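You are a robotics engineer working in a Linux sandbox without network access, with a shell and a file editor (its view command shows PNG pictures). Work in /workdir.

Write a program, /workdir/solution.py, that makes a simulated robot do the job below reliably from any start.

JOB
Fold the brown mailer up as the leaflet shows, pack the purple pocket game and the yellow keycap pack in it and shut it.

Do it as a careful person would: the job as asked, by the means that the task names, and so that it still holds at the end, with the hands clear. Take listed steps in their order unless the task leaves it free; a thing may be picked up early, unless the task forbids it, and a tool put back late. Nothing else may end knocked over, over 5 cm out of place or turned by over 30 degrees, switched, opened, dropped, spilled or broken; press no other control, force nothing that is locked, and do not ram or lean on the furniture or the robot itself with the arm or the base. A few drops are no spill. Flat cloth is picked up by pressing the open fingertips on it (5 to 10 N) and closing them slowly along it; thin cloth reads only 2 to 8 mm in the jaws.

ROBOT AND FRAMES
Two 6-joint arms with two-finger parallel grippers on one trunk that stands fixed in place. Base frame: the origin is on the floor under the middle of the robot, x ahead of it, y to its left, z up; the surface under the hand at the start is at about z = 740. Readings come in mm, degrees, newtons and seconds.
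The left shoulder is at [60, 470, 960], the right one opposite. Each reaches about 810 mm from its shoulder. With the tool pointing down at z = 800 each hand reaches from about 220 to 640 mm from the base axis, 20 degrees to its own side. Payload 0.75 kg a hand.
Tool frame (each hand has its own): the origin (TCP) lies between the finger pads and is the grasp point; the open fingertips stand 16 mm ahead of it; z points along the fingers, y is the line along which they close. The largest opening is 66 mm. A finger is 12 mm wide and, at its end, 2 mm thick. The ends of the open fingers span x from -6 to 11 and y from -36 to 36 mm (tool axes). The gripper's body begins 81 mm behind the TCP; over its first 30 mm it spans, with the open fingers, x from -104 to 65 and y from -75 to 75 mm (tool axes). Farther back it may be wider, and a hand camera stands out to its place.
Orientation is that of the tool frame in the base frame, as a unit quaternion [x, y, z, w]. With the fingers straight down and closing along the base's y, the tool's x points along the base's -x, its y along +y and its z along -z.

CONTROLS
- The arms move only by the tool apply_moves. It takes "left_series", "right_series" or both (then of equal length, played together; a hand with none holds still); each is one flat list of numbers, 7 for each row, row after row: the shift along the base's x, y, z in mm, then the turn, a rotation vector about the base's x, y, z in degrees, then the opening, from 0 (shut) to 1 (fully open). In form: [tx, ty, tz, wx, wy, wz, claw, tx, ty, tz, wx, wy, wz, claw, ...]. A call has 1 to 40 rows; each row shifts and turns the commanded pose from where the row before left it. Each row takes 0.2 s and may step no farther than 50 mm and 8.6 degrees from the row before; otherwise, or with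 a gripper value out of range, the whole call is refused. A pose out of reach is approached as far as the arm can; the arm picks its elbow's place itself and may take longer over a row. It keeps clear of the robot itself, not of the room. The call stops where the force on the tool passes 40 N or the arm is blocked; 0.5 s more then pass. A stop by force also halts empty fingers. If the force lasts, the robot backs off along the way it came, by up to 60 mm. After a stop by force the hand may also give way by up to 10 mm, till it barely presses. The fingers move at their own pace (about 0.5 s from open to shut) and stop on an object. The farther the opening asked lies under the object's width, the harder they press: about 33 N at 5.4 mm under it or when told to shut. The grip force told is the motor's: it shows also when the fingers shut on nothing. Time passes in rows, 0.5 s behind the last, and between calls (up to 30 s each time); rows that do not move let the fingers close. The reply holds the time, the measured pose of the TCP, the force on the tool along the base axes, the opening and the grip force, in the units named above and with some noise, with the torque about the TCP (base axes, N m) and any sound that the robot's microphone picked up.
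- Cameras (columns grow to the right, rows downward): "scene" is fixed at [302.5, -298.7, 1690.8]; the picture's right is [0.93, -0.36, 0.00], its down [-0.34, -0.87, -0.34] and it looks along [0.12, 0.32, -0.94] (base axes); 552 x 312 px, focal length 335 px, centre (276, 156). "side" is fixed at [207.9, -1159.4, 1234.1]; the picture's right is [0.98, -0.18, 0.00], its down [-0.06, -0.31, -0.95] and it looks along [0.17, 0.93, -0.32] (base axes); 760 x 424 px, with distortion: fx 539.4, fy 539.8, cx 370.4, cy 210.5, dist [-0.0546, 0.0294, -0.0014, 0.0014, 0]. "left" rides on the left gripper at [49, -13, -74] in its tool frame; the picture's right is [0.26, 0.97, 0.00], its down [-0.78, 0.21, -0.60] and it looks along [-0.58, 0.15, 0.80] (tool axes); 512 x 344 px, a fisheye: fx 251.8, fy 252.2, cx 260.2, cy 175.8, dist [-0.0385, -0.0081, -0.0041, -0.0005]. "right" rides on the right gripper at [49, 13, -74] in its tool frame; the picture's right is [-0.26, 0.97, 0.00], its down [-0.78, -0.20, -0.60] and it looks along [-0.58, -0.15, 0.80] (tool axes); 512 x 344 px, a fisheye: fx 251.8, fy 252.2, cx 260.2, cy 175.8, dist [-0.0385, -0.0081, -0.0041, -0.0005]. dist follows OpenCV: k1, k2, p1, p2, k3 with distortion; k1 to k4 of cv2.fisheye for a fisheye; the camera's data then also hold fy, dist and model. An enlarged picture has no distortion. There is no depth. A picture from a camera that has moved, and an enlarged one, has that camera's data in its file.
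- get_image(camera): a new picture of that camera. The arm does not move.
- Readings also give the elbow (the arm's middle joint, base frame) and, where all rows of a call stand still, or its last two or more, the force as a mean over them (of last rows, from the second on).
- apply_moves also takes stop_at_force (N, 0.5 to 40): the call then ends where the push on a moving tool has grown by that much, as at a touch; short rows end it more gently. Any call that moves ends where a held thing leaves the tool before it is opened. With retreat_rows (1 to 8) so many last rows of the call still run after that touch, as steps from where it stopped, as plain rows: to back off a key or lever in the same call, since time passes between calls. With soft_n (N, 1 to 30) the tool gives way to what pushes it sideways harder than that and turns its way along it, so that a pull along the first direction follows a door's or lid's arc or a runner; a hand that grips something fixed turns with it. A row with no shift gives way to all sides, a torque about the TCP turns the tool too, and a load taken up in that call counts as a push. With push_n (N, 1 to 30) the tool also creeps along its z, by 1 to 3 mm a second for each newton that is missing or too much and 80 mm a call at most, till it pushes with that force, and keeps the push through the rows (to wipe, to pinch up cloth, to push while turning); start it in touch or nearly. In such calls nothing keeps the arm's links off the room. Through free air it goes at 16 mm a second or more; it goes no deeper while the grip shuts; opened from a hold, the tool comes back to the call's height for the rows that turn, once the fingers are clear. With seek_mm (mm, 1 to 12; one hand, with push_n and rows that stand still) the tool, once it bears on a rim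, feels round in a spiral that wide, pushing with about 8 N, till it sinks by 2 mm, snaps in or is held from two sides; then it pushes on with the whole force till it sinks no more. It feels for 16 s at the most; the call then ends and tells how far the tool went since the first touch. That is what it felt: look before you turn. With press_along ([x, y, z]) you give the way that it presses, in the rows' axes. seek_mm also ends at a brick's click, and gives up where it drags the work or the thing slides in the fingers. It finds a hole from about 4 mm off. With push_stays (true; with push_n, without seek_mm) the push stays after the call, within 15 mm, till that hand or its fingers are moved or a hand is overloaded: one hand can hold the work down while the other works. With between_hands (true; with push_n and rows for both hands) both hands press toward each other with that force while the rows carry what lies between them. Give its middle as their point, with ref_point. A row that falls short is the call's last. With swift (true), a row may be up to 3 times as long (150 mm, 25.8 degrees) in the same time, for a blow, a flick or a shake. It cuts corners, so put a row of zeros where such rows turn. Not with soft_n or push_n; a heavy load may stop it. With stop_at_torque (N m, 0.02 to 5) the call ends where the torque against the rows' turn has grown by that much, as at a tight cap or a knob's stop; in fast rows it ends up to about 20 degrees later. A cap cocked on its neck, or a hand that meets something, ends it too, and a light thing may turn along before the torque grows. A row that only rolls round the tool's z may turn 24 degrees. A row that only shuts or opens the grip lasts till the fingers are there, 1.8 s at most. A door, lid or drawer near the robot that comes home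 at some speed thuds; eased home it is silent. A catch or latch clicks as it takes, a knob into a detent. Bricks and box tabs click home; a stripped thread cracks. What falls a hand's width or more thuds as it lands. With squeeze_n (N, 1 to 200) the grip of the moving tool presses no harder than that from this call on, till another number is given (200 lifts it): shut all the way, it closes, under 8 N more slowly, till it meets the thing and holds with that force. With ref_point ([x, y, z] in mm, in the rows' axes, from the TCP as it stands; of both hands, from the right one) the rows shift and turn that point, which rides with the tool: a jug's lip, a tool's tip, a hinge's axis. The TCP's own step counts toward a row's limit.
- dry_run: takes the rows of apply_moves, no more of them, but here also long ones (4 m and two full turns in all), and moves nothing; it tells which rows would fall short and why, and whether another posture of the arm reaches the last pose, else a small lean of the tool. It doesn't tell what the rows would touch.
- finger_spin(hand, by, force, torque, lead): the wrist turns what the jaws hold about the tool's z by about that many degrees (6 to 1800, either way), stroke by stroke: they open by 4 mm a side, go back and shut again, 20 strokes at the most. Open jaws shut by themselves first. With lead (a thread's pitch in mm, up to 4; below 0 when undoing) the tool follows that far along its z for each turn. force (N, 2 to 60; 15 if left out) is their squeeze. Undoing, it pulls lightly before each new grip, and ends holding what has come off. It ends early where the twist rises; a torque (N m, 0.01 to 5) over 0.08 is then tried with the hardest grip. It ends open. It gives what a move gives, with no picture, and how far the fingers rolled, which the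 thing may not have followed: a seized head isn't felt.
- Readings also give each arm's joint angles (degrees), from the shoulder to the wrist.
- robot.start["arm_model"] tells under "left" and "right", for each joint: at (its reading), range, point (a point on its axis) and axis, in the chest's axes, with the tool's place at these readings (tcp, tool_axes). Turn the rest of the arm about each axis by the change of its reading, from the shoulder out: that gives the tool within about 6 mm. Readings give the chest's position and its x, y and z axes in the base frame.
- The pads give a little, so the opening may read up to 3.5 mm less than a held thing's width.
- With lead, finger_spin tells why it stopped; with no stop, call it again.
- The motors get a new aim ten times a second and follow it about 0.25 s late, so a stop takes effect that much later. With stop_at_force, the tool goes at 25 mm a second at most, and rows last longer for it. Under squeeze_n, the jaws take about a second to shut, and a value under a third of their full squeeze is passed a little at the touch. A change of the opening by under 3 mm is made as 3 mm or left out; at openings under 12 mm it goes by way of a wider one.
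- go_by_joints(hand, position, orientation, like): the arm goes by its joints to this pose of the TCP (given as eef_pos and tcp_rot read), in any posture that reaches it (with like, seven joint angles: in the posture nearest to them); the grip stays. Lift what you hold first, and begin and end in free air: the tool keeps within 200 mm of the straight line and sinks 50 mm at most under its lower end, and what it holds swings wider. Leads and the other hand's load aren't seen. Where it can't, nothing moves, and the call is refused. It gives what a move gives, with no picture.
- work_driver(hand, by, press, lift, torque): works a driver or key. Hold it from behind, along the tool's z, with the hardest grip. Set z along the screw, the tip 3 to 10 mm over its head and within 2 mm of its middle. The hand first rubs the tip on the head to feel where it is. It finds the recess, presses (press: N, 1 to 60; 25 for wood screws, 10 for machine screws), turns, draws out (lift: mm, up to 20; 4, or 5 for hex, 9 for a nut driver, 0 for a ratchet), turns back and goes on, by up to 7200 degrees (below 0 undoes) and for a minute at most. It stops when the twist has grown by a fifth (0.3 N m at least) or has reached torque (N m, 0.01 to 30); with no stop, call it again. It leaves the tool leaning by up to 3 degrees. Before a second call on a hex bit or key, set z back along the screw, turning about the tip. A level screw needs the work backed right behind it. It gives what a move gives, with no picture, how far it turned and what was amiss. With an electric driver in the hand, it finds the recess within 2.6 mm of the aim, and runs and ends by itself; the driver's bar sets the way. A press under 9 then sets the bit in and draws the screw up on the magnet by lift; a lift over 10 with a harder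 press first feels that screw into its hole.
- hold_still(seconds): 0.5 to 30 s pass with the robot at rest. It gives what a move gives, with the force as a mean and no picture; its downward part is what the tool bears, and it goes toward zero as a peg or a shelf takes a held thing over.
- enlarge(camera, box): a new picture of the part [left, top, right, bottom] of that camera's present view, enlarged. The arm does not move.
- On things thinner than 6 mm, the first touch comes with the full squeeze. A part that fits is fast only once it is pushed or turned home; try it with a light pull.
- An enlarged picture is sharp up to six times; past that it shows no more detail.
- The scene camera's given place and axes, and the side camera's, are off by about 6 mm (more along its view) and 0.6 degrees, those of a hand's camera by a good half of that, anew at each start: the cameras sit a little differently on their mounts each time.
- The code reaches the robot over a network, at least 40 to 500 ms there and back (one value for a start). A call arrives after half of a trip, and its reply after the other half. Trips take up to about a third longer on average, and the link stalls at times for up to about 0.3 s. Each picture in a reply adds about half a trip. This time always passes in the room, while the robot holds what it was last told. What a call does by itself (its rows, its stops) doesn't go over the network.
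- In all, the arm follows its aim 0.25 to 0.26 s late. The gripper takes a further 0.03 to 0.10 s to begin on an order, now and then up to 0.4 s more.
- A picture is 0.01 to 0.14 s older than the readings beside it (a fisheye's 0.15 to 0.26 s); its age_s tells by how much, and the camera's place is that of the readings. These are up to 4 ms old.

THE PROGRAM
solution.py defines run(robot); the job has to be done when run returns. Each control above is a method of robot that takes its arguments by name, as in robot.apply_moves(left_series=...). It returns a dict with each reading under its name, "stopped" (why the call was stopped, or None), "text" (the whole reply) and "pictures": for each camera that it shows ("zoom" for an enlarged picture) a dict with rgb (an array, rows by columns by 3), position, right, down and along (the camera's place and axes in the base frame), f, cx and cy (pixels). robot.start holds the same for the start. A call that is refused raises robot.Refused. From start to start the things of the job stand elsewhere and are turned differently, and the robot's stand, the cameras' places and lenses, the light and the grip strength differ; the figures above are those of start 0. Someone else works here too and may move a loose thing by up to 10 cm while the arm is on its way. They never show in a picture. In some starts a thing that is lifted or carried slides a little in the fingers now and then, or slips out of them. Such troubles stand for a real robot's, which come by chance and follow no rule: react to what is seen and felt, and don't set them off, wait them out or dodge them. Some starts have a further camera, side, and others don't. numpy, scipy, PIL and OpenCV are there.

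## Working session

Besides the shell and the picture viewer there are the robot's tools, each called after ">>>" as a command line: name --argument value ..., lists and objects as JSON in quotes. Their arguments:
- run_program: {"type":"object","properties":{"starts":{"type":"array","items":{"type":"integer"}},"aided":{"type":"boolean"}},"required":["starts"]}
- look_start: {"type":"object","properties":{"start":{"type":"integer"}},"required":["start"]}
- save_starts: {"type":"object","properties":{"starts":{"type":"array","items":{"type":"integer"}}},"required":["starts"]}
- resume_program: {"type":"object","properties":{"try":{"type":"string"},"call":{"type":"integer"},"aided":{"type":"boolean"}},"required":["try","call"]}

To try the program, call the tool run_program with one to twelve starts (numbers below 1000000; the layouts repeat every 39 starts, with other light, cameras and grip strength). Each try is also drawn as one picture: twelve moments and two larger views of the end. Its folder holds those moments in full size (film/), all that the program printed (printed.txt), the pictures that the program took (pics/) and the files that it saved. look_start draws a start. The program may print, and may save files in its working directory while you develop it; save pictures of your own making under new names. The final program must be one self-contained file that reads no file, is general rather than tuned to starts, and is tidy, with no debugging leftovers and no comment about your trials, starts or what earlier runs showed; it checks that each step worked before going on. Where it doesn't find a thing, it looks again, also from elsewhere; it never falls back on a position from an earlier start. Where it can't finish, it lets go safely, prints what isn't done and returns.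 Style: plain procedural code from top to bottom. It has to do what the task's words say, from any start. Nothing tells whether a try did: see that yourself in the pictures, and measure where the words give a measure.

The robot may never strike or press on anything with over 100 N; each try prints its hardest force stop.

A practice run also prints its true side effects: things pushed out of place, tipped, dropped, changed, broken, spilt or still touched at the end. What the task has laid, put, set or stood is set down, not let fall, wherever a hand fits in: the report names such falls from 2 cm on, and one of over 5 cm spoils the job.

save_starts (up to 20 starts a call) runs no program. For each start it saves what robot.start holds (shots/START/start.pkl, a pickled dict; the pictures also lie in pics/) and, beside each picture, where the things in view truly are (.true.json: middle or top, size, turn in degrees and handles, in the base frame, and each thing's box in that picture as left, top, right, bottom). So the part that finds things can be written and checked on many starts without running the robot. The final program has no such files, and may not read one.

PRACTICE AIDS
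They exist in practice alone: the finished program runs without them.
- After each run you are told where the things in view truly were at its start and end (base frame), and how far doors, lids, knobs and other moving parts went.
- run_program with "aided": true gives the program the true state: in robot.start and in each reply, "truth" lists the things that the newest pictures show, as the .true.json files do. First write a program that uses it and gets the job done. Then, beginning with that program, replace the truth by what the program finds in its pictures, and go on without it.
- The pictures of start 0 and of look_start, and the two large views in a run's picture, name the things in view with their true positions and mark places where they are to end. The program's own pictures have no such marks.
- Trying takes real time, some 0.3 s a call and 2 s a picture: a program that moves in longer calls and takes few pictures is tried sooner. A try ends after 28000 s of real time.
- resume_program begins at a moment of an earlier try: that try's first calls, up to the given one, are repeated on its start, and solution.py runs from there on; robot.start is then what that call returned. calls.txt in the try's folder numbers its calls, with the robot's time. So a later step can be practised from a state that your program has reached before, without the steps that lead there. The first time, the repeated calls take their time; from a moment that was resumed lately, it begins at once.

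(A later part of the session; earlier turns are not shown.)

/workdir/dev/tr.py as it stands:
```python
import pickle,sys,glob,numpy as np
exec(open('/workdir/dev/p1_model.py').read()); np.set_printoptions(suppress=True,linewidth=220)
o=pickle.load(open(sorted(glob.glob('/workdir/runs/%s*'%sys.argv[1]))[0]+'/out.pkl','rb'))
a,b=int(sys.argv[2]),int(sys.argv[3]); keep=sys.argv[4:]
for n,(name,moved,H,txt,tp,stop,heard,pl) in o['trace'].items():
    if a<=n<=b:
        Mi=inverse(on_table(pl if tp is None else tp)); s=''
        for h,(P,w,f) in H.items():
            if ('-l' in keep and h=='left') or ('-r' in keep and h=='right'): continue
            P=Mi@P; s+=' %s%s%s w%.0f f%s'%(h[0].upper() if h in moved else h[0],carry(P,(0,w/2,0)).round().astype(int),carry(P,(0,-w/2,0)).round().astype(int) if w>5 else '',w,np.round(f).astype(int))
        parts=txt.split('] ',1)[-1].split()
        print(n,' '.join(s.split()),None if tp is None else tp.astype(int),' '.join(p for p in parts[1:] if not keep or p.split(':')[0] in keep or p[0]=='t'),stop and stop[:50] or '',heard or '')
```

>>> run_program --starts '[156,161,162,163,164,165,170,194]' --aided true

```text
start 156: the program ran to its end; ended at 201 s after 108 calls; force stops 0; side effects: mailer front is still touched; mailer right back ear is still touched; mailer right side is still touched; picture: runs/084_start156/film.png
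truly, at the start (base frame, mm): brown mailer middle [350.0, -12.0, 741.0], turned -87.0 degrees; purple pocket game middle [488.0, 217.0, 748.0], turned -73.0 degrees; brown mailer inside top [354.0, -12.0, 743.0], turned -87.0 degrees; yellow keycap pack middle [487.0, -320.0, 748.0], turned 65.0 degrees; brown mailer right inner wall middle [360.0, -187.0, 741.0], turned to 0.0 degrees (shut 90.0, open 0.0); brown mailer right wall top middle [358.0, -156.0, 741.0], turned to 0.0 degrees (shut 90.0, open 0.0); brown mailer right outer wall middle [356.0, -124.0, 741.0], turned to -0.0 degrees (shut 90.0, open 0.0); brown mailer right back ear middle [435.0, -110.0, 741.0], turned to 0.0 degrees (shut 90.0, open 0.0); brown mailer left outer wall middle [344.0, 100.0, 741.0], turned to -0.0 degrees (shut 90.0, open 0.0); brown mailer left wall top middle [342.0, 132.0, 741.0], turned to 0.0 degrees (shut 90.0, open 0.0); brown mailer left inner wall middle [341.0, 163.0, 741.0], turned to 0.0 degrees (shut 90.0, open 0.0); brown mailer right front ear middle [277.0, -119.0, 741.0], turned to -0.0 degrees (shut 90.0, open 0.0); brown mailer left front ear middle [265.0, 86.0, 741.0], turned to -0.0 degrees (shut 90.0, open 0.0); brown mailer left back ear middle [424.0, 95.0, 741.0], turned to 0.0 degrees (shut 90.0, open 0.0); brown mailer right lid wing middle [516.0, -96.0, 741.0], turned to 0.0 degrees (shut 90.0, open 0.0); brown mailer front wall middle [270.0, -17.0, 741.0], turned to -0.0 degrees (shut 90.0, open 0.0)
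truly, at the end (base frame, mm): brown mailer middle [266.0, -151.0, 853.0], turned -105.0 degrees; purple pocket game middle [376.0, 422.0, 748.0], turned -90.0 degrees; brown mailer inside top [270.0, -152.0, 853.0], turned -105.0 degrees; yellow keycap pack middle [413.0, -429.0, 748.0], turned 90.0 degrees; brown mailer right back ear middle [318.0, -260.0, 901.0], turned to -0.3 degrees (shut 90.0, open 0.0); brown mailer right lid wing middle [397.0, -278.0, 888.0], turned to 0.1 degrees (shut 90.0, open 0.0); brown mailer right outer wall middle [241.0, -242.0, 914.0], turned to 0.2 degrees (shut 90.0, open 0.0); brown mailer right wall top middle [234.0, -268.0, 931.0], turned to 0.0 degrees (shut 90.0, open 0.0); brown mailer right inner wall middle [227.0, -293.0, 949.0], turned to -0.0 degrees (shut 90.0, open 0.0); brown mailer back wall middle [342.0, -178.0, 845.0], turned to -0.4 degrees (shut 90.0, open 0.0); brown mailer lid middle [417.0, -203.0, 837.0], turned to 0.7 degrees (shut 90.0, open 0.0); brown mailer right front ear middle [168.0, -209.0, 916.0], turned to 0.0 degrees (shut 90.0, open 0.0); brown mailer tuck flap middle [488.0, -227.0, 830.0], turned to -0.0 degrees (shut 90.0, open 0.0); brown mailer front wall middle [190.0, -126.0, 860.0], turned to -0.0 degrees (shut 90.0, open 0.0); brown mailer left back ear middle [363.0, -94.0, 789.0], turned to 0.2 degrees (shut 90.0, open 0.0); brown mailer left lid wing middle [438.0, -128.0, 787.0], turned to 0.7 degrees (shut 90.0, open 0.0)
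truly, parts that move: brown mailer right inner wall turns from 90 (shut) to 0 (open) degrees: 0 at the start, 0 to 0 on the way, -0 at the end; brown mailer right wall top turns from 90 (shut) to 0 (open) degrees: 0 at the start, 0 to 0.1 on the way, 0 at the end; brown mailer right outer wall turns from 90 (shut) to 0 (open) degrees: -0 at the start, -0.1 to 0.9 on the way, 0.2 at the end; brown mailer right back ear turns from 90 (shut) to 0 (open) degrees: 0 at the start, -0.3 to 0.3 on the way, -0.3 at the end; brown mailer left outer wall turns from 90 (shut) to 0 (open) degrees: -0 at the start, -0 to -0 on the way, -0 at the end; brown mailer left wall top turns from 90 (shut) to 0 (open) degrees: 0 at the start, 0 to 0.8 on the way, 0.8 at the end; brown mailer left inner wall turns from 90 (shut) to 0 (open) degrees: 0 at the start, 0 to 0.6 on the way, 0.6 at the end; brown mailer right front ear turns from 90 (shut) to 0 (open) degrees: -0 at the start, -0 to -0 on the way, 0 at the end
FAILED in 1: <run_path>.Stuck: the mailer was lost from sight retries {} ['scene', 'right', 'left', 'side'] right

start 161: the program ran to its end; ended at 1044 s after 388 calls; force stops 0; side effects: none; picture: runs/084_start161/film.png
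truly, at the start (base frame, mm): brown mailer middle [366.0, 60.0, 741.0], turned -77.0 degrees; purple pocket game middle [431.0, 277.0, 748.0], turned 117.0 degrees; brown mailer inside top [370.0, 61.0, 743.0], turned -77.0 degrees; yellow keycap pack middle [366.0, -253.0, 748.0], turned -166.0 degrees; brown mailer left back ear middle [420.0, 178.0, 741.0], turned to 0.0 degrees (shut 90.0, open 0.0); brown mailer left wall top middle [334.0, 200.0, 741.0], turned to 0.0 degrees (shut 90.0, open 0.0); brown mailer left outer wall middle [341.0, 169.0, 741.0], turned to -0.0 degrees (shut 90.0, open 0.0); brown mailer left inner wall middle [326.0, 230.0, 741.0], turned to 0.0 degrees (shut 90.0, open 0.0); brown mailer left lid wing middle [502.0, 186.0, 741.0], turned to 0.0 degrees (shut 90.0, open 0.0); brown mailer right inner wall middle [405.0, -111.0, 741.0], turned to 0.0 degrees (shut 90.0, open 0.0); brown mailer right front ear middle [312.0, -58.0, 741.0], turned to -0.0 degrees (shut 90.0, open 0.0); brown mailer right wall top middle [398.0, -80.0, 741.0], turned to 0.0 degrees (shut 90.0, open 0.0); brown mailer right outer wall middle [391.0, -49.0, 741.0], turned to -0.0 degrees (shut 90.0, open 0.0); brown mailer back wall middle [445.0, 78.0, 741.0], turned to -0.0 degrees (shut 90.0, open 0.0); brown mailer lid middle [522.0, 96.0, 741.0], turned to -0.0 degrees (shut 90.0, open 0.0); brown mailer left front ear middle [265.0, 142.0, 741.0], turned to -0.0 degrees (shut 90.0, open 0.0)
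truly, at the end (base frame, mm): brown mailer middle [396.0, 1.0, 741.0], turned -88.0 degrees; purple pocket game middle [398.0, 3.0, 751.0], turned -88.0 degrees; brown mailer inside top [400.0, 2.0, 743.0], turned -88.0 degrees; yellow keycap pack middle [402.0, 1.0, 768.0], turned 92.0 degrees; brown mailer left wall top middle [394.0, 82.0, 798.0], turned to 93.5 degrees (shut 90.0, open 0.0); brown mailer right wall top middle [399.0, -79.0, 798.0], turned to 94.2 degrees (shut 90.0, open 0.0); brown mailer left front ear middle [364.0, 81.0, 769.0], turned to 89.4 degrees (shut 90.0, open 0.0); brown mailer left outer wall middle [394.0, 85.0, 770.0], turned to 89.5 degrees (shut 90.0, open 0.0); brown mailer right front ear middle [369.0, -80.0, 769.0], turned to 89.4 degrees (shut 90.0, open 0.0); brown mailer right outer wall middle [399.0, -82.0, 770.0], turned to 89.5 degrees (shut 90.0, open 0.0); brown mailer left lid wing middle [395.0, 74.0, 775.0], turned to 88.9 degrees (shut 90.0, open 0.0); brown mailer left inner wall middle [394.0, 78.0, 770.0], turned to 85.7 degrees (shut 90.0, open 0.0); brown mailer right lid wing middle [400.0, -71.0, 775.0], turned to 88.9 degrees (shut 90.0, open 0.0); brown mailer right inner wall middle [399.0, -75.0, 770.0], turned to 85.1 degrees (shut 90.0, open 0.0); brown mailer left back ear middle [423.0, 82.0, 768.0], turned to 89.5 degrees (shut 90.0, open 0.0); brown mailer right back ear middle [428.0, -78.0, 768.0], turned to 89.5 degrees (shut 90.0, open 0.0)
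truly, parts that move: brown mailer left back ear turns from 90 (shut) to 0 (open) degrees: 0 at the start, -39 to 158.3 on the way, 89.5 at the end; brown mailer left wall top turns from 90 (shut) to 0 (open) degrees: 0 at the start, -0.6 to 98.9 on the way, 93.5 at the end; brown mailer left outer wall turns from 90 (shut) to 0 (open) degrees: -0 at the start, -0.2 to 90.5 on the way, 89.5 at the end; brown mailer left inner wall turns from 90 (shut) to 0 (open) degrees: 0 at the start, 0 to 100.6 on the way, 85.7 at the end; brown mailer left lid wing turns from 90 (shut) to 0 (open) degrees: 0 at the start, -6.1 to 149.3 on the way, 88.9 at the end; brown mailer right inner wall turns from 90 (shut) to 0 (open) degrees: 0 at the start, 0 to 109.4 on the way, 85.1 at the end; brown mailer right front ear turns from 90 (shut) to 0 (open) degrees: -0 at the start, -25.9 to 161.5 on the way, 89.4 at the end; brown mailer right wall top turns from 90 (shut) to 0 (open) degrees: 0 at the start, -0.6 to 98.6 on the way, 94.2 at the end
DONE retries {} ['scene', 'right', 'left'] left

start 162: the program ran to its end; ended at 1274 s after 420 calls; force stops 0; side effects: none; picture: runs/084_start162/film.png
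truly, at the start (base frame, mm): brown mailer middle [268.0, -62.0, 741.0], turned -81.0 degrees; purple pocket game middle [383.0, 259.0, 748.0], turned 4.0 degrees; brown mailer inside top [272.0, -62.0, 743.0], turned -81.0 degrees; yellow keycap pack middle [376.0, -308.0, 748.0], turned 93.0 degrees; brown mailer right back ear middle [363.0, -151.0, 741.0], turned to 0.0 degrees (shut 90.0, open 0.0); brown mailer right wall top middle [291.0, -204.0, 741.0], turned to 0.0 degrees (shut 90.0, open 0.0); brown mailer right inner wall middle [296.0, -235.0, 741.0], turned to 0.0 degrees (shut 90.0, open 0.0); brown mailer right outer wall middle [286.0, -173.0, 741.0], turned to -0.0 degrees (shut 90.0, open 0.0); brown mailer right lid wing middle [442.0, -128.0, 741.0], turned to 0.0 degrees (shut 90.0, open 0.0); brown mailer back wall middle [348.0, -50.0, 741.0], turned to -0.0 degrees (shut 90.0, open 0.0); brown mailer right front ear middle [206.0, -177.0, 741.0], turned to -0.0 degrees (shut 90.0, open 0.0); brown mailer lid middle [427.0, -37.0, 741.0], turned to -0.0 degrees (shut 90.0, open 0.0); brown mailer left wall top middle [245.0, 80.0, 741.0], turned to 0.0 degrees (shut 90.0, open 0.0); brown mailer left outer wall middle [250.0, 48.0, 741.0], turned to -0.0 degrees (shut 90.0, open 0.0); brown mailer left back ear middle [330.0, 52.0, 741.0], turned to 0.0 degrees (shut 90.0, open 0.0); brown mailer left inner wall middle [240.0, 110.0, 741.0], turned to 0.0 degrees (shut 90.0, open 0.0)
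truly, at the end (base frame, mm): brown mailer middle [256.0, -58.0, 742.0], turned -77.0 degrees; purple pocket game middle [260.0, -52.0, 752.0], turned 107.0 degrees; brown mailer inside top [260.0, -57.0, 743.0], turned -77.0 degrees; yellow keycap pack middle [258.0, -51.0, 768.0], turned -75.0 degrees; brown mailer right lid wing middle [300.0, -142.0, 842.0], turned to 22.0 degrees (shut 90.0, open 0.0); brown mailer right back ear middle [303.0, -129.0, 768.0], turned to 89.5 degrees (shut 90.0, open 0.0); brown mailer right wall top middle [275.0, -136.0, 798.0], turned to 95.0 degrees (shut 90.0, open 0.0); brown mailer right outer wall middle [276.0, -140.0, 770.0], turned to 89.5 degrees (shut 90.0, open 0.0); brown mailer right inner wall middle [274.0, -133.0, 770.0], turned to 84.3 degrees (shut 90.0, open 0.0); brown mailer right front ear middle [246.0, -143.0, 769.0], turned to 89.5 degrees (shut 90.0, open 0.0); brown mailer lid middle [286.0, -51.0, 845.0], turned to 23.7 degrees (shut 90.0, open 0.0); brown mailer back wall middle [307.0, -46.0, 770.0], turned to 90.6 degrees (shut 90.0, open 0.0); brown mailer tuck flap middle [244.0, -61.0, 881.0], turned to 90.3 degrees (shut 90.0, open 0.0); brown mailer front wall middle [205.0, -70.0, 770.0], turned to 90.3 degrees (shut 90.0, open 0.0); brown mailer left lid wing middle [251.0, 14.0, 837.0], turned to 92.0 degrees (shut 90.0, open 0.0); brown mailer left wall top middle [238.0, 20.0, 798.0], turned to 92.5 degrees (shut 90.0, open 0.0)
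truly, parts that move: brown mailer right back ear turns from 90 (shut) to 0 (open) degrees: 0 at the start, -39.4 to 159 on the way, 89.5 at the end; brown mailer right wall top turns from 90 (shut) to 0 (open) degrees: 0 at the start, -0.5 to 99 on the way, 95 at the end; brown mailer right inner wall turns from 90 (shut) to 0 (open) degrees: 0 at the start, 0 to 108.9 on the way, 84.3 at the end; brown mailer right outer wall turns from 90 (shut) to 0 (open) degrees: -0 at the start, -0.2 to 90.5 on the way, 89.5 at the end; brown mailer right lid wing turns from 90 (shut) to 0 (open) degrees: 0 at the start, -4.9 to 140.4 on the way, 22 at the end; brown mailer back wall turns from 90 (shut) to 0 (open) degrees: -0 at the start, -0.1 to 151.7 on the way, 90.6 at the end; brown mailer right front ear turns from 90 (shut) to 0 (open) degrees: -0 at the start, -31.3 to 161.2 on the way, 89.5 at the end; brown mailer lid turns from 90 (shut) to 0 (open) degrees: -0 at the start, -13.2 to 54.1 on the way, 23.7 at the end
DONE retries {'shut_lid:LI': 4} ['scene', 'right', 'left'] right

start 163: the program ran to its end; ended at 997 s after 341 calls; force stops 0; side effects: none; picture: runs/084_start163/film.png
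truly, at the start (base frame, mm): brown mailer middle [294.0, -93.0, 741.0], turned -89.0 degrees; purple pocket game middle [379.0, 168.0, 748.0], turned 123.0 degrees; brown mailer inside top [298.0, -93.0, 743.0], turned -89.0 degrees; yellow keycap pack middle [443.0, -421.0, 748.0], turned -135.0 degrees; brown mailer left back ear middle [372.0, 12.0, 741.0], turned to 0.0 degrees (shut 90.0, open 0.0); brown mailer left outer wall middle [292.0, 19.0, 741.0], turned to -0.0 degrees (shut 90.0, open 0.0); brown mailer left wall top middle [291.0, 51.0, 741.0], turned to 0.0 degrees (shut 90.0, open 0.0); brown mailer left inner wall middle [291.0, 82.0, 741.0], turned to 0.0 degrees (shut 90.0, open 0.0); brown mailer left lid wing middle [453.0, 3.0, 741.0], turned to 0.0 degrees (shut 90.0, open 0.0); brown mailer back wall middle [375.0, -91.0, 741.0], turned to -0.0 degrees (shut 90.0, open 0.0); brown mailer left front ear middle [212.0, 9.0, 741.0], turned to -0.0 degrees (shut 90.0, open 0.0); brown mailer right lid wing middle [457.0, -182.0, 741.0], turned to 0.0 degrees (shut 90.0, open 0.0); brown mailer right back ear middle [376.0, -194.0, 741.0], turned to 0.0 degrees (shut 90.0, open 0.0); brown mailer lid middle [454.0, -89.0, 741.0], turned to -0.0 degrees (shut 90.0, open 0.0); brown mailer right inner wall middle [297.0, -268.0, 741.0], turned to 0.0 degrees (shut 90.0, open 0.0); brown mailer right wall top middle [297.0, -236.0, 741.0], turned to 0.0 degrees (shut 90.0, open 0.0)
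truly, at the end (base frame, mm): brown mailer middle [392.0, 2.0, 741.0], turned -92.0 degrees; purple pocket game middle [395.0, 2.0, 751.0], turned -92.0 degrees; brown mailer inside top [396.0, 2.0, 743.0], turned -92.0 degrees; yellow keycap pack middle [397.0, 1.0, 768.0], turned -92.0 degrees; brown mailer right wall top middle [390.0, -78.0, 798.0], turned to 94.4 degrees (shut 90.0, open 0.0); brown mailer left wall top middle [394.0, 82.0, 798.0], turned to 94.2 degrees (shut 90.0, open 0.0); brown mailer right front ear middle [360.0, -77.0, 769.0], turned to 89.5 degrees (shut 90.0, open 0.0); brown mailer right outer wall middle [390.0, -82.0, 770.0], turned to 89.5 degrees (shut 90.0, open 0.0); brown mailer left front ear middle [364.0, 83.0, 769.0], turned to 89.5 degrees (shut 90.0, open 0.0); brown mailer right inner wall middle [390.0, -74.0, 770.0], turned to 84.9 degrees (shut 90.0, open 0.0); brown mailer right lid wing middle [391.0, -69.0, 775.0], turned to 94.0 degrees (shut 90.0, open 0.0); brown mailer left outer wall middle [394.0, 85.0, 770.0], turned to 89.5 degrees (shut 90.0, open 0.0); brown mailer right back ear middle [419.0, -79.0, 768.0], turned to 89.5 degrees (shut 90.0, open 0.0); brown mailer left inner wall middle [394.0, 78.0, 770.0], turned to 85.1 degrees (shut 90.0, open 0.0); brown mailer left lid wing middle [395.0, 72.0, 776.0], turned to 94.9 degrees (shut 90.0, open 0.0); brown mailer left back ear middle [423.0, 81.0, 768.0], turned to 89.5 degrees (shut 90.0, open 0.0)
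truly, parts that move: brown mailer left back ear turns from 90 (shut) to 0 (open) degrees: 0 at the start, -37.5 to 158.1 on the way, 89.5 at the end; brown mailer left outer wall turns from 90 (shut) to 0 (open) degrees: -0 at the start, -0.3 to 90.5 on the way, 89.5 at the end; brown mailer left wall top turns from 90 (shut) to 0 (open) degrees: 0 at the start, 0 to 98.8 on the way, 94.2 at the end; brown mailer left inner wall turns from 90 (shut) to 0 (open) degrees: 0 at the start, 0 to 99.7 on the way, 85.1 at the end; brown mailer left lid wing turns from 90 (shut) to 0 (open) degrees: 0 at the start, 0 to 162 on the way, 94.9 at the end; brown mailer back wall turns from 90 (shut) to 0 (open) degrees: -0 at the start, -0.1 to 151.2 on the way, 91.1 at the end; brown mailer left front ear turns from 90 (shut) to 0 (open) degrees: -0 at the start, -29 to 161.7 on the way, 89.5 at the end; brown mailer right lid wing turns from 90 (shut) to 0 (open) degrees: 0 at the start, -4.2 to 160.9 on the way, 94 at the end
DONE retries {} ['scene', 'right', 'left'] right

start 164: the program ran to its end; ended at 1003 s after 400 calls; force stops 0; side effects: none; picture: runs/084_start164/film.png
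truly, at the start (base frame, mm): brown mailer middle [257.0, 27.0, 741.0], turned -71.0 degrees; purple pocket game middle [358.0, 352.0, 748.0], turned -123.0 degrees; brown mailer inside top [260.0, 28.0, 743.0], turned -71.0 degrees; yellow keycap pack middle [350.0, -292.0, 748.0], turned -36.0 degrees; brown mailer left back ear middle [298.0, 150.0, 741.0], turned to 0.0 degrees (shut 90.0, open 0.0); brown mailer left lid wing middle [378.0, 168.0, 741.0], turned to 0.0 degrees (shut 90.0, open 0.0); brown mailer left outer wall middle [220.0, 133.0, 741.0], turned to -0.0 degrees (shut 90.0, open 0.0); brown mailer back wall middle [333.0, 54.0, 741.0], turned to -0.0 degrees (shut 90.0, open 0.0); brown mailer left wall top middle [209.0, 163.0, 741.0], turned to 0.0 degrees (shut 90.0, open 0.0); brown mailer right inner wall middle [314.0, -138.0, 741.0], turned to 0.0 degrees (shut 90.0, open 0.0); brown mailer lid middle [408.0, 80.0, 741.0], turned to -0.0 degrees (shut 90.0, open 0.0); brown mailer right wall top middle [304.0, -109.0, 741.0], turned to 0.0 degrees (shut 90.0, open 0.0); brown mailer left inner wall middle [199.0, 193.0, 741.0], turned to 0.0 degrees (shut 90.0, open 0.0); brown mailer right outer wall middle [294.0, -79.0, 741.0], turned to -0.0 degrees (shut 90.0, open 0.0); brown mailer right back ear middle [366.0, -44.0, 741.0], turned to 0.0 degrees (shut 90.0, open 0.0); brown mailer right front ear middle [215.0, -96.0, 741.0], turned to -0.0 degrees (shut 90.0, open 0.0)
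truly, at the end (base frame, mm): brown mailer middle [374.0, -8.0, 741.0], turned -91.0 degrees; purple pocket game middle [377.0, -7.0, 751.0], turned -91.0 degrees; brown mailer inside top [378.0, -8.0, 743.0], turned -91.0 degrees; yellow keycap pack middle [380.0, -8.0, 768.0], turned -91.0 degrees; brown mailer right wall top middle [373.0, -88.0, 798.0], turned to 93.9 degrees (shut 90.0, open 0.0); brown mailer left wall top middle [376.0, 72.0, 798.0], turned to 94.3 degrees (shut 90.0, open 0.0); brown mailer right outer wall middle [373.0, -92.0, 770.0], turned to 89.5 degrees (shut 90.0, open 0.0); brown mailer right front ear middle [343.0, -88.0, 769.0], turned to 89.4 degrees (shut 90.0, open 0.0); brown mailer right lid wing middle [374.0, -81.0, 775.0], turned to 88.9 degrees (shut 90.0, open 0.0); brown mailer right inner wall middle [373.0, -85.0, 770.0], turned to 85.4 degrees (shut 90.0, open 0.0); brown mailer right back ear middle [402.0, -89.0, 768.0], turned to 89.5 degrees (shut 90.0, open 0.0); brown mailer left outer wall middle [376.0, 75.0, 770.0], turned to 89.5 degrees (shut 90.0, open 0.0); brown mailer left front ear middle [346.0, 72.0, 769.0], turned to 89.4 degrees (shut 90.0, open 0.0); brown mailer left lid wing middle [377.0, 64.0, 775.0], turned to 88.9 degrees (shut 90.0, open 0.0); brown mailer left inner wall middle [376.0, 68.0, 770.0], turned to 84.9 degrees (shut 90.0, open 0.0); brown mailer left back ear middle [405.0, 71.0, 768.0], turned to 89.5 degrees (shut 90.0, open 0.0)
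truly, parts that move: brown mailer left back ear turns from 90 (shut) to 0 (open) degrees: 0 at the start, -39.3 to 159.4 on the way, 89.5 at the end; brown mailer left lid wing turns from 90 (shut) to 0 (open) degrees: 0 at the start, -5 to 147.9 on the way, 88.9 at the end; brown mailer left outer wall turns from 90 (shut) to 0 (open) degrees: -0 at the start, -0.2 to 90.5 on the way, 89.5 at the end; brown mailer back wall turns from 90 (shut) to 0 (open) degrees: -0 at the start, -0.1 to 151.7 on the way, 91.1 at the end; brown mailer left wall top turns from 90 (shut) to 0 (open) degrees: 0 at the start, -0.6 to 98.9 on the way, 94.3 at the end; brown mailer right inner wall turns from 90 (shut) to 0 (open) degrees: 0 at the start, 0 to 108 on the way, 85.4 at the end; brown mailer lid turns from 90 (shut) to 0 (open) degrees: -0 at the start, -2.2 to 91.5 on the way, 91.5 at the end; brown mailer right wall top turns from 90 (shut) to 0 (open) degrees: 0 at the start, -0.4 to 98.7 on the way, 93.9 at the end
DONE retries {} ['scene', 'right', 'left', 'side'] left

start 165: the program ran to its end; ended at 942 s after 351 calls; force stops 0; side effects: none; picture: runs/084_start165/film.png
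truly, at the start (base frame, mm): brown mailer middle [313.0, -56.0, 741.0], turned -65.0 degrees; purple pocket game middle [393.0, 180.0, 748.0], turned -12.0 degrees; brown mailer inside top [317.0, -54.0, 743.0], turned -65.0 degrees; yellow keycap pack middle [370.0, -384.0, 748.0], turned -172.0 degrees; brown mailer right inner wall middle [386.0, -215.0, 741.0], turned to 0.0 degrees (shut 90.0, open 0.0); brown mailer right wall top middle [373.0, -187.0, 741.0], turned to 0.0 degrees (shut 90.0, open 0.0); brown mailer left back ear middle [342.0, 71.0, 741.0], turned to 0.0 degrees (shut 90.0, open 0.0); brown mailer left lid wing middle [421.0, 96.0, 741.0], turned to 0.0 degrees (shut 90.0, open 0.0); brown mailer right outer wall middle [360.0, -158.0, 741.0], turned to -0.0 degrees (shut 90.0, open 0.0); brown mailer left outer wall middle [266.0, 46.0, 741.0], turned to -0.0 degrees (shut 90.0, open 0.0); brown mailer left wall top middle [253.0, 75.0, 741.0], turned to 0.0 degrees (shut 90.0, open 0.0); brown mailer left inner wall middle [240.0, 103.0, 741.0], turned to 0.0 degrees (shut 90.0, open 0.0); brown mailer right front ear middle [284.0, -183.0, 741.0], turned to -0.0 degrees (shut 90.0, open 0.0); brown mailer back wall middle [387.0, -22.0, 741.0], turned to -0.0 degrees (shut 90.0, open 0.0); brown mailer lid middle [459.0, 11.0, 741.0], turned to -0.0 degrees (shut 90.0, open 0.0); brown mailer right back ear middle [428.0, -116.0, 741.0], turned to 0.0 degrees (shut 90.0, open 0.0)
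truly, at the end (base frame, mm): brown mailer middle [394.0, 0.0, 741.0], turned -92.0 degrees; purple pocket game middle [399.0, 0.0, 751.0], turned 88.0 degrees; brown mailer inside top [398.0, 0.0, 743.0], turned -92.0 degrees; yellow keycap pack middle [399.0, -1.0, 768.0], turned -92.0 degrees; brown mailer right wall top middle [391.0, -80.0, 798.0], turned to 94.8 degrees (shut 90.0, open 0.0); brown mailer left wall top middle [397.0, 80.0, 798.0], turned to 93.2 degrees (shut 90.0, open 0.0); brown mailer right front ear middle [361.0, -79.0, 769.0], turned to 89.4 degrees (shut 90.0, open 0.0); brown mailer right outer wall middle [391.0, -84.0, 770.0], turned to 89.5 degrees (shut 90.0, open 0.0); brown mailer left front ear middle [367.0, 81.0, 769.0], turned to 89.4 degrees (shut 90.0, open 0.0); brown mailer right lid wing middle [392.0, -73.0, 775.0], turned to 88.9 degrees (shut 90.0, open 0.0); brown mailer right inner wall middle [391.0, -77.0, 770.0], turned to 84.5 degrees (shut 90.0, open 0.0); brown mailer left outer wall middle [397.0, 83.0, 770.0], turned to 89.5 degrees (shut 90.0, open 0.0); brown mailer right back ear middle [420.0, -81.0, 768.0], turned to 89.5 degrees (shut 90.0, open 0.0); brown mailer left inner wall middle [396.0, 76.0, 770.0], turned to 86.1 degrees (shut 90.0, open 0.0); brown mailer left lid wing middle [397.0, 72.0, 775.0], turned to 89.2 degrees (shut 90.0, open 0.0); brown mailer left back ear middle [426.0, 79.0, 768.0], turned to 89.5 degrees (shut 90.0, open 0.0)
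truly, parts that move: brown mailer right inner wall turns from 90 (shut) to 0 (open) degrees: 0 at the start, 0 to 107.4 on the way, 84.5 at the end; brown mailer right wall top turns from 90 (shut) to 0 (open) degrees: 0 at the start, -0.5 to 99 on the way, 94.8 at the end; brown mailer left back ear turns from 90 (shut) to 0 (open) degrees: 0 at the start, -39.8 to 157.9 on the way, 89.5 at the end; brown mailer left lid wing turns from 90 (shut) to 0 (open) degrees: 0 at the start, 0 to 152.5 on the way, 89.2 at the end; brown mailer right outer wall turns from 90 (shut) to 0 (open) degrees: -0 at the start, -0.2 to 90.5 on the way, 89.5 at the end; brown mailer left outer wall turns from 90 (shut) to 0 (open) degrees: -0 at the start, -2.2 to 90.5 on the way, 89.5 at the end; brown mailer left wall top turns from 90 (shut) to 0 (open) degrees: 0 at the start, -0.4 to 98.8 on the way, 93.2 at the end; brown mailer left inner wall turns from 90 (shut) to 0 (open) degrees: 0 at the start, 0 to 107.6 on the way, 86.1 at the end
DONE retries {} ['scene', 'right', 'left'] right

start 170: the program ran to its end; ended at 1089 s after 414 calls; force stops 0; side effects: none; picture: runs/084_start170/film.png
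truly, at the start (base frame, mm): brown mailer middle [371.0, 8.0, 741.0], turned -63.0 degrees; purple pocket game middle [398.0, 309.0, 748.0], turned -117.0 degrees; brown mailer inside top [375.0, 10.0, 743.0], turned -63.0 degrees; yellow keycap pack middle [492.0, -316.0, 748.0], turned -164.0 degrees; brown mailer left lid wing middle [473.0, 163.0, 741.0], turned to 0.0 degrees (shut 90.0, open 0.0); brown mailer left back ear middle [396.0, 136.0, 741.0], turned to 0.0 degrees (shut 90.0, open 0.0); brown mailer left inner wall middle [292.0, 164.0, 741.0], turned to 0.0 degrees (shut 90.0, open 0.0); brown mailer left wall top middle [306.0, 136.0, 741.0], turned to 0.0 degrees (shut 90.0, open 0.0); brown mailer left outer wall middle [321.0, 108.0, 741.0], turned to -0.0 degrees (shut 90.0, open 0.0); brown mailer lid middle [514.0, 80.0, 741.0], turned to -0.0 degrees (shut 90.0, open 0.0); brown mailer back wall middle [444.0, 45.0, 741.0], turned to -0.0 degrees (shut 90.0, open 0.0); brown mailer tuck flap middle [582.0, 115.0, 741.0], turned to -0.0 degrees (shut 90.0, open 0.0); brown mailer right front ear middle [347.0, -120.0, 741.0], turned to -0.0 degrees (shut 90.0, open 0.0); brown mailer front wall middle [299.0, -29.0, 741.0], turned to 0.0 degrees (shut 90.0, open 0.0); brown mailer left front ear middle [254.0, 63.0, 741.0], turned to -0.0 degrees (shut 90.0, open 0.0); brown mailer right outer wall middle [422.0, -92.0, 741.0], turned to -0.0 degrees (shut 90.0, open 0.0)
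truly, at the end (base frame, mm): brown mailer middle [398.0, 12.0, 741.0], turned -84.0 degrees; purple pocket game middle [400.0, 16.0, 751.0], turned -84.0 degrees; brown mailer inside top [402.0, 13.0, 743.0], turned -84.0 degrees; yellow keycap pack middle [403.0, 11.0, 768.0], turned 96.0 degrees; brown mailer left wall top middle [389.0, 92.0, 798.0], turned to 93.3 degrees (shut 90.0, open 0.0); brown mailer left outer wall middle [389.0, 95.0, 770.0], turned to 89.5 degrees (shut 90.0, open 0.0); brown mailer left front ear middle [359.0, 89.0, 769.0], turned to 89.4 degrees (shut 90.0, open 0.0); brown mailer left inner wall middle [390.0, 88.0, 770.0], turned to 86.0 degrees (shut 90.0, open 0.0); brown mailer left lid wing middle [391.0, 83.0, 775.0], turned to 92.7 degrees (shut 90.0, open 0.0); brown mailer right wall top middle [407.0, -68.0, 798.0], turned to 93.9 degrees (shut 90.0, open 0.0); brown mailer left back ear middle [418.0, 95.0, 768.0], turned to 89.5 degrees (shut 90.0, open 0.0); brown mailer right front ear middle [377.0, -71.0, 769.0], turned to 89.4 degrees (shut 90.0, open 0.0); brown mailer right outer wall middle [407.0, -71.0, 770.0], turned to 89.5 degrees (shut 90.0, open 0.0); brown mailer right inner wall middle [406.0, -64.0, 770.0], turned to 85.4 degrees (shut 90.0, open 0.0); brown mailer right lid wing middle [407.0, -60.0, 775.0], turned to 88.9 degrees (shut 90.0, open 0.0); brown mailer right back ear middle [436.0, -64.0, 768.0], turned to 89.5 degrees (shut 90.0, open 0.0)
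truly, parts that move: brown mailer left lid wing turns from 90 (shut) to 0 (open) degrees: 0 at the start, -6.1 to 158.4 on the way, 92.7 at the end; brown mailer left back ear turns from 90 (shut) to 0 (open) degrees: 0 at the start, -37.6 to 159 on the way, 89.5 at the end; brown mailer left inner wall turns from 90 (shut) to 0 (open) degrees: 0 at the start, 0 to 105.9 on the way, 86 at the end; brown mailer left wall top turns from 90 (shut) to 0 (open) degrees: 0 at the start, -0.6 to 98.8 on the way, 93.3 at the end; brown mailer left outer wall turns from 90 (shut) to 0 (open) degrees: -0 at the start, -0.2 to 90.5 on the way, 89.5 at the end; brown mailer lid turns from 90 (shut) to 0 (open) degrees: -0 at the start, -1.5 to 91.5 on the way, 91.5 at the end; brown mailer back wall turns from 90 (shut) to 0 (open) degrees: -0 at the start, -0.1 to 151.2 on the way, 91.1 at the end; brown mailer tuck flap turns from 90 (shut) to 0 (open) degrees: -0 at the start, -0 to 121.9 on the way, 88 at the end
DONE retries {} ['scene', 'right', 'left', 'side'] left

start 194: the program ran to its end; ended at 1114 s after 440 calls; force stops 0; side effects: none; picture: runs/084_start194/film.png
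truly, at the start (base frame, mm): brown mailer middle [298.0, -70.0, 741.0], turned -121.0 degrees; purple pocket game middle [279.0, 311.0, 748.0], turned 155.0 degrees; brown mailer inside top [302.0, -73.0, 743.0], turned -121.0 degrees; yellow keycap pack middle [304.0, -342.0, 748.0], turned -166.0 degrees; brown mailer right lid wing middle [389.0, -233.0, 741.0], turned to 0.0 degrees (shut 90.0, open 0.0); brown mailer right back ear middle [314.0, -200.0, 741.0], turned to 0.0 degrees (shut 90.0, open 0.0); brown mailer left wall top middle [373.0, 53.0, 741.0], turned to 0.0 degrees (shut 90.0, open 0.0); brown mailer left inner wall middle [389.0, 80.0, 741.0], turned to 0.0 degrees (shut 90.0, open 0.0); brown mailer left outer wall middle [356.0, 26.0, 741.0], turned to -0.0 degrees (shut 90.0, open 0.0); brown mailer lid middle [436.0, -153.0, 741.0], turned to -0.0 degrees (shut 90.0, open 0.0); brown mailer left front ear middle [283.0, 59.0, 741.0], turned to -0.0 degrees (shut 90.0, open 0.0); brown mailer tuck flap middle [501.0, -192.0, 741.0], turned to -0.0 degrees (shut 90.0, open 0.0); brown mailer back wall middle [368.0, -112.0, 741.0], turned to -0.0 degrees (shut 90.0, open 0.0); brown mailer left back ear middle [420.0, -23.0, 741.0], turned to 0.0 degrees (shut 90.0, open 0.0); brown mailer right wall top middle [224.0, -194.0, 741.0], turned to 0.0 degrees (shut 90.0, open 0.0); brown mailer right outer wall middle [241.0, -166.0, 741.0], turned to -0.0 degrees (shut 90.0, open 0.0)
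truly, at the end (base frame, mm): brown mailer middle [356.0, -8.0, 741.0], turned -93.0 degrees; purple pocket game middle [359.0, -6.0, 751.0], turned -93.0 degrees; brown mailer inside top [360.0, -9.0, 743.0], turned -93.0 degrees; yellow keycap pack middle [360.0, -9.0, 768.0], turned 87.0 degrees; brown mailer right wall top middle [351.0, -88.0, 798.0], turned to 94.8 degrees (shut 90.0, open 0.0); brown mailer left wall top middle [360.0, 72.0, 798.0], turned to 93.4 degrees (shut 90.0, open 0.0); brown mailer right outer wall middle [351.0, -92.0, 770.0], turned to 89.5 degrees (shut 90.0, open 0.0); brown mailer right inner wall middle [351.0, -85.0, 770.0], turned to 84.5 degrees (shut 90.0, open 0.0); brown mailer right lid wing middle [352.0, -79.0, 775.0], turned to 92.6 degrees (shut 90.0, open 0.0); brown mailer right back ear middle [380.0, -90.0, 768.0], turned to 89.5 degrees (shut 90.0, open 0.0); brown mailer left outer wall middle [360.0, 75.0, 770.0], turned to 89.5 degrees (shut 90.0, open 0.0); brown mailer left front ear middle [330.0, 73.0, 769.0], turned to 89.4 degrees (shut 90.0, open 0.0); brown mailer left inner wall middle [360.0, 68.0, 770.0], turned to 85.9 degrees (shut 90.0, open 0.0); brown mailer left lid wing middle [361.0, 62.0, 775.0], turned to 92.8 degrees (shut 90.0, open 0.0); brown mailer left back ear middle [389.0, 70.0, 768.0], turned to 89.5 degrees (shut 90.0, open 0.0); brown mailer lid middle [356.0, -8.0, 796.0], turned to 91.5 degrees (shut 90.0, open 0.0)
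truly, parts that move: brown mailer right lid wing turns from 90 (shut) to 0 (open) degrees: 0 at the start, -4.8 to 158.9 on the way, 92.6 at the end; brown mailer right back ear turns from 90 (shut) to 0 (open) degrees: 0 at the start, -39.2 to 160.6 on the way, 89.5 at the end; brown mailer left wall top turns from 90 (shut) to 0 (open) degrees: 0 at the start, -0.1 to 97.7 on the way, 93.4 at the end; brown mailer left inner wall turns from 90 (shut) to 0 (open) degrees: 0 at the start, 0 to 109.4 on the way, 85.9 at the end; brown mailer left outer wall turns from 90 (shut) to 0 (open) degrees: -0 at the start, -0.2 to 90.6 on the way, 89.5 at the end; brown mailer lid turns from 90 (shut) to 0 (open) degrees: -0 at the start, -3.3 to 91.5 on the way, 91.5 at the end; brown mailer left front ear turns from 90 (shut) to 0 (open) degrees: -0 at the start, -27.8 to 162.3 on the way, 89.4 at the end; brown mailer tuck flap turns from 90 (shut) to 0 (open) degrees: -0 at the start, -0 to 118.3 on the way, 88 at the end
DONE retries {} ['scene', 'right', 'left', 'side'] right
```

```bash
cd /workdir; cat runs/084_start156/log.txt; cd dev; python3 tr.py 084_start156 70 108 2>&1 | cut -c1-230
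```

```text
  pack poc True [492.5 219.5  18.1] 0.88 578 true ([488.0, 217.0, 748.0], 17.0)
  pack key True [ 493.9 -313.7  155.6] 0.96 827 true ([487.0, -320.0, 748.0], 155.0)
  pack poc True [493.4 220.1  17.9] 0.83 212 true ([488.0, 217.0, 748.0], 17.0)
  pack key True [ 494.  -316.   154.8] 0.66 118 true ([487.0, -320.0, 748.0], 155.0)
CK 0 43 t 109.0
edge 274.0 room [np.float64(560.0), np.float64(560.0)]
  L1 [357  -9   3] h656 d[6.7 2.7 0.5] t0 
  L2 [358  -8   4] h636 d[ 6.8  2.5 -0.2] t0 
slide r [339. -65.  -8.]
  L3 [352 -54 -11] h637 d[6.9 2.7 0. ] t0 
  L4 [351 -49  -8] h340 d[8.4 2.5 0.5] t6 
  L5 [350 -40  -5] h604 d[6.3 3.  0. ] t0 
  L6 [352 -33  -3] h330 d[7.7 1.5 0.7] t6 
  L7 [354 -23  -2] h634 d[6.8 3.  0.2] t0 
  L8 [356 -16   0] h316 d[7.8 2.3 0.7] t6 
  L9 [356  -6   1] h592 d[6.1 3.5 0.2] t0 
  L10 [357   0   3] h303 d[7.9 2.3 0.8] t6 
  L11 [357   9   4] h597 d[6.4 2.4 0.2] t0 
  look FAILED hits 82
Traceback (most recent call last):
  File "solution.py", line 1761, in run
    JOB[k][1](st); ck(st,str(k))
    ~~~~~~~~~^^^^
  File "solution.py", line 1546, in lay_out
    bring_to(state, min(HANDS, key=effort), "ear", flat_place(state["lead"]))
    ~~~~~~~~^^^^^^^^^^^^^^^^^^^^^^^^^^^^^^^^^^^^^^^^^^^^^^^^^^^^^^^^^^^^^^^^^
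  File "solution.py", line 1052, in bring_to
    look(state, [OTHER[hand]])
    ~~~~^^^^^^^^^^^^^^^^^^^^^^
  File "solution.py", line 1719, in look
    try: _look(st,hands,choices); views=LV[0]; st['nlook']=st.get('nlook',0)+1
         ~~~~~^^^^^^^^^^^^^^^^^^
  File "solution.py", line 827, in look
    raise Stuck("the mailer was lost from sight")
<run_path>.Stuck: the mailer was lost from sight

72 l[ 10 294 169][-53 275 173] w66 f[ 0 -1 0] R[ 63 -104 5][ 103 -104 6] w40 f[ 2 4 14] [347 -26  -2] t0  
76 l[ 9 373 169][-54 355 173] w66 f[0 0 0] R[ 64 -101 76][ 104 -102 76] w40 f[ 0 0 -2] [ 345 -105   -2] t14 L:0 lw:0  
77 l[-18 429 169][-74 396 173] w66 f[1 0 0] R[ 63 -86 171][129 -85 166] w66 f[-1 0 -1] [ 266 -150  -16] t33 L:0 lw:0  
78 l[ 14 286 169][-49 268 173] w66 f[0 0 0] R[ 63 -103 32][ 103 -103 32] w40 f[-3 -2 0] [348 -18  -1] t6 L:0  
82 l[ 22 276 169][-42 261 173] w66 f[0 1 0] R[ 62 -105 5][ 102 -106 5] w40 f[-1 2 15] [350  -9   1] t0 L:0  
86 l[ 18 352 169][-45 335 173] w66 f[1 0 0] R[ 64 -101 77][ 104 -101 77] w40 f[ 6 3 -1] [349 -84   0] t14 L:0 lw:0  
87 l[-12 431 169][-69 399 173] w66 f[ 0 -1 0] R[ 62 -87 172][128 -86 167] w66 f[-1 0 -2] [ 267 -152  -15] t33 L:0 lw:0  
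88 l[ 28 269 169][-37 255 173] w66 f[ 1 -1 0] R[ 63 -103 33][ 103 -104 33] w40 f[-4 -2 -1] [349  -2   2] t6 lt:0  
92 l[ 35 259 169][-30 247 174] w66 f[ 0 0 -1] R[ 63 -105 5][ 103 -106 5] w40 f[ 5 2 15] [351   7   4] t0 lt:0  
96 l[ 34 334 169][-31 321 174] w66 f[0 0 0] R[ 64 -102 76][ 104 -102 76] w40 f[ 1 1 -2] [351 -68   3] t14 L:0 lw:0  
97 l[-10 431 169][-68 398 174] w66 f[ 0 -1 0] R[ 61 -87 172][127 -86 168] w66 f[-1 0 -2] [ 266 -151  -15] t34 L:0 lw:0  
101 L[ 52 449 167][ -6 417 172] w66 f[-1 0 -1] r[ 62 -88 172][128 -87 168] w66 f[-1 0 -1] [ 266 -151  -15] t34 L:0 lw:0  
105 L[-53 419 168][-110 387 172] w66 f[ 2 -1 0] r[ 62 -88 172][128 -87 168] w66 f[-1 1 -1] [ 266 -151  -15] t34 L:0 lw:0  
```

View /workdir/runs/084_start156/film.png

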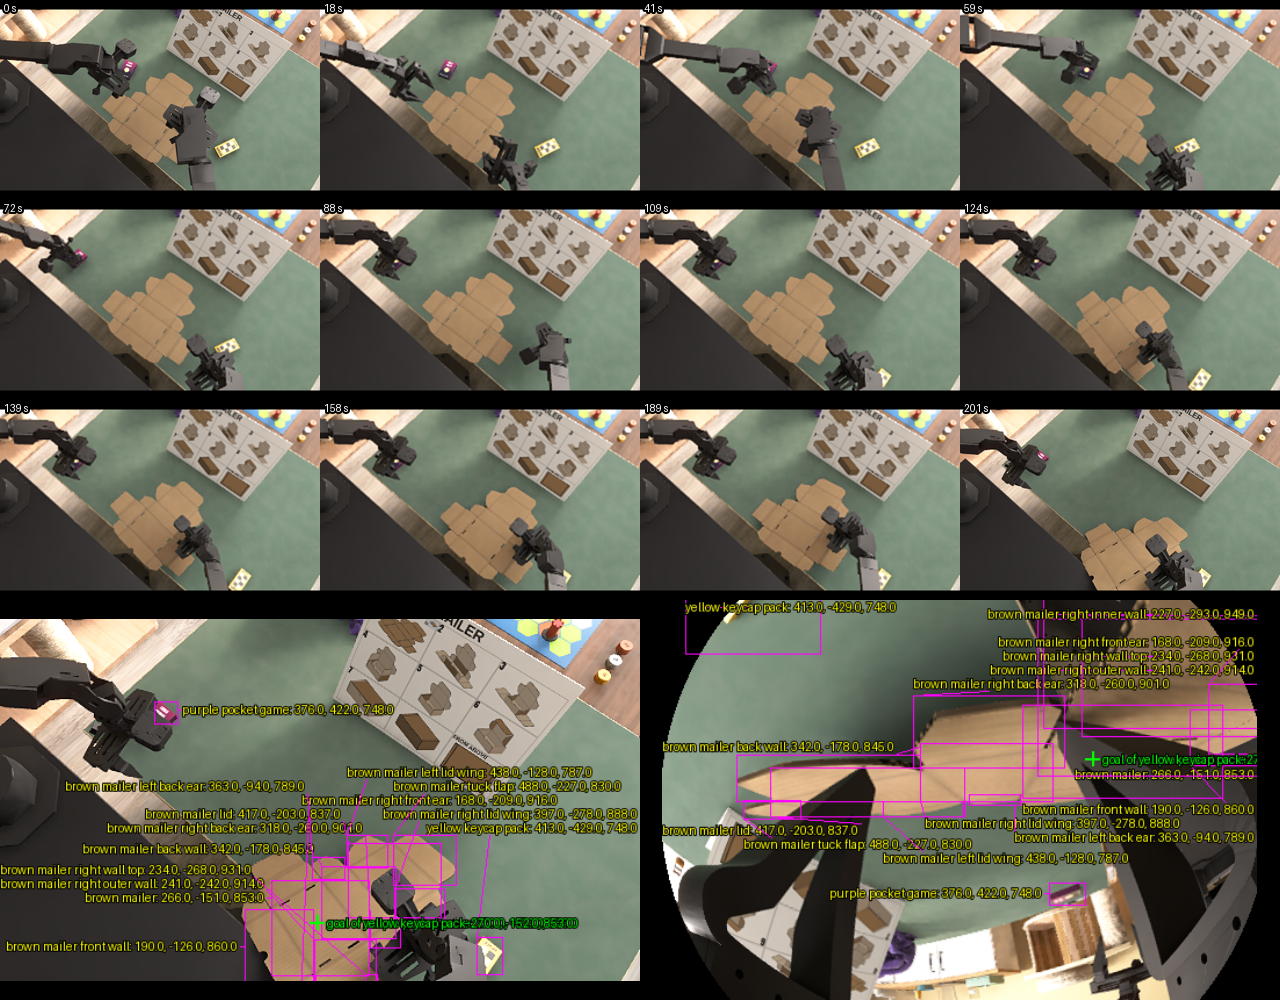

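```bash
cd /workdir; sed -n '/CK 5/,$p' runs/084_start162/log.txt | cut -c1-220
```

```text
CK 5 244 t 774.0
  pack poc True [381.9 423.7  -1.1] 0.85 147 true ([390.0, 419.0, 748.0], 179.0)
  L28 [396   1  -3] h485 d[-4.2  6.7  0.2] t0 rt 87/93 ri 92/86
  held poc h 71 shift [ 2.7 -0.3 -1.5] [ 0.3 -1.4 -0.1] est-true [-6.   4.7 -1.2] 0 @255
  pack key True [ 380.3 -425.3   -0. ] 0.92 135 true ([381.0, -432.0, 748.0], 179.0)
  L29 [397  -1  -2] h386 d[-3.4  5.4  1.1] t0 lt 87/92 li 92/86
  held key h 87 shift [-0.5  0.2 -0.7] [ 0.1  0.5 -0.5] est-true [-2.9  6.2 -0.8] 0 @271
CK 6 276 t 868.9
  L30 [397   0  -2] h373 d[-4.   5.1  0.7] t0 rt 87/93 ri 92/86 lt 87/92 li 92/86
  L31 [397   1  -2] h342 d[-4.   6.   0.5] t0 rt 87/94 ri 92/86 lt 87/92 li 92/86
fold_flap l flap @282
  L32 [398   0  -3] h359 d[-3.5  5.7  0.3] t0 rt 87/94 ri 92/85 FL 69/68 lt 87/92 li 92/86
fold_in l left wing @292
  L33 [397   0  -2] h381 d[-3.3  5.6  1.1] t0 rt 87/94 ri 92/84 LI -2/-1 lt 87/92 li 92/86
  L34 [396   1  -2] h419 d[-3.2  6.9  0. ] t0 lt 87/92 lw 97/92 li 92/86 rt 87/94 ri 92/84
  L35 [396   1  -2] h423 d[-3.6  6.8  0.4] t0 lt 87/94 li 92/86 lw 97/92 rt 87/94 ri 92/84
fold_in r right wing @311
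   STOP 317 stopped in row 14 (right hand): the held thing left the tool; the commanded pose is now th
  L36 [404  12   2] h430 d[-3.5  6.5 -0.1] t0 lt 87/93 li 92/86 lw 97/92 LI 1/1 rt 87/94 ri 92/85
CK 7 323 t 1014.2
shut_lid r lid @323
  L37 [402  12   1] h457 d[-3.4  6.6  0.2] t0 lt 87/93 lw 97/92 li 92/86 rt 87/94 rw 86/76
  L38 [403  16   2] h388 d[-2.5 10.2  0.7] t2 lt 87/93 li 92/86 lw 97/92 rt 87/94 ri 92/85
   STOP 341 stopped in row 7 (right hand): the held thing left the tool; the commanded pose is now the
   STOP 344 stopped in row 9 (right hand): the held thing left the tool; the commanded pose is now the
   HEARD 348 thud
  L39 [329  -5   1] h384 d[-3.2  6.7  0.2] t0 rw 86/68 lw 97/91 rt 87/94 lt 87/93 ri 92/85 li 92/86
shut_lid r lid @350
  L40 [329  -5   1] h385 d[-2.9  6.7  0.2] t0 lt 87/93 lw 97/91 li 92/86 FL 68/84 rt 87/94 rw 86/68
  L41 [330  -2   2] h303 d[-2.1  9.2  0.8] t2 lt 87/93 li 92/86 lw 97/91 FL 68/84 rt 87/94 ri 92/85
   STOP 366 stopped in row 4 (right hand): the held thing left the tool; the commanded pose is now the
   STOP 369 stopped in row 3 (right hand): the held thing left the tool; the commanded pose is now the
  L42 [256 -22   1] h454 d[-2.7  4.8  0.3] t0 rw 86/61 rt 87/94 lw 97/91 ri 92/84 FL 68/86 lt 87/92 LI 0/0
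shut_lid r lid @375
  L43 [257 -22   1] h430 d[-2.4  4.6  0.3] t0 lt 87/92 lw 97/91 li 92/86 FL 68/86 rt 87/94 ri 92/84
  L44 [257 -21   1] h400 d[-1.8  6.3  0.3] t1 lt 87/92 li 92/86 lw 97/91 FL 68/86 rt 87/94 ri 92/84
   STOP 393 stopped in row 3 (right hand): the held thing left the tool; the commanded pose is now the
  L45 [226 -26   1] h255 d[-2.2  4.1  0.6] t0 rw 86/32 rt 87/95 ri 92/84 lw 97/91 LI 22/20 FL 71/90 lt 87/92
shut_lid r lid @398
  L46 [226 -26   1] h237 d[-2.3  4.2  0.7] t0 lw 97/91 lt 87/92 li 92/86 FL 71/90 rt 87/95 rw 86/32
  L47 [226 -26   1] h259 d[-2.2  4.1  0.7] t0 lw 97/91 lt 87/92 li 92/86 FL 71/90 rt 87/95 ri 92/84
  L48 [256 -53  14] h172 d[-0.4  5.   0.9] t0 rw 86/22 rt 87/95 ri 92/84 LI 89/23 FL 88/90 lw 97/92 lt 87/92
CK 8 420 t 1272.3
```

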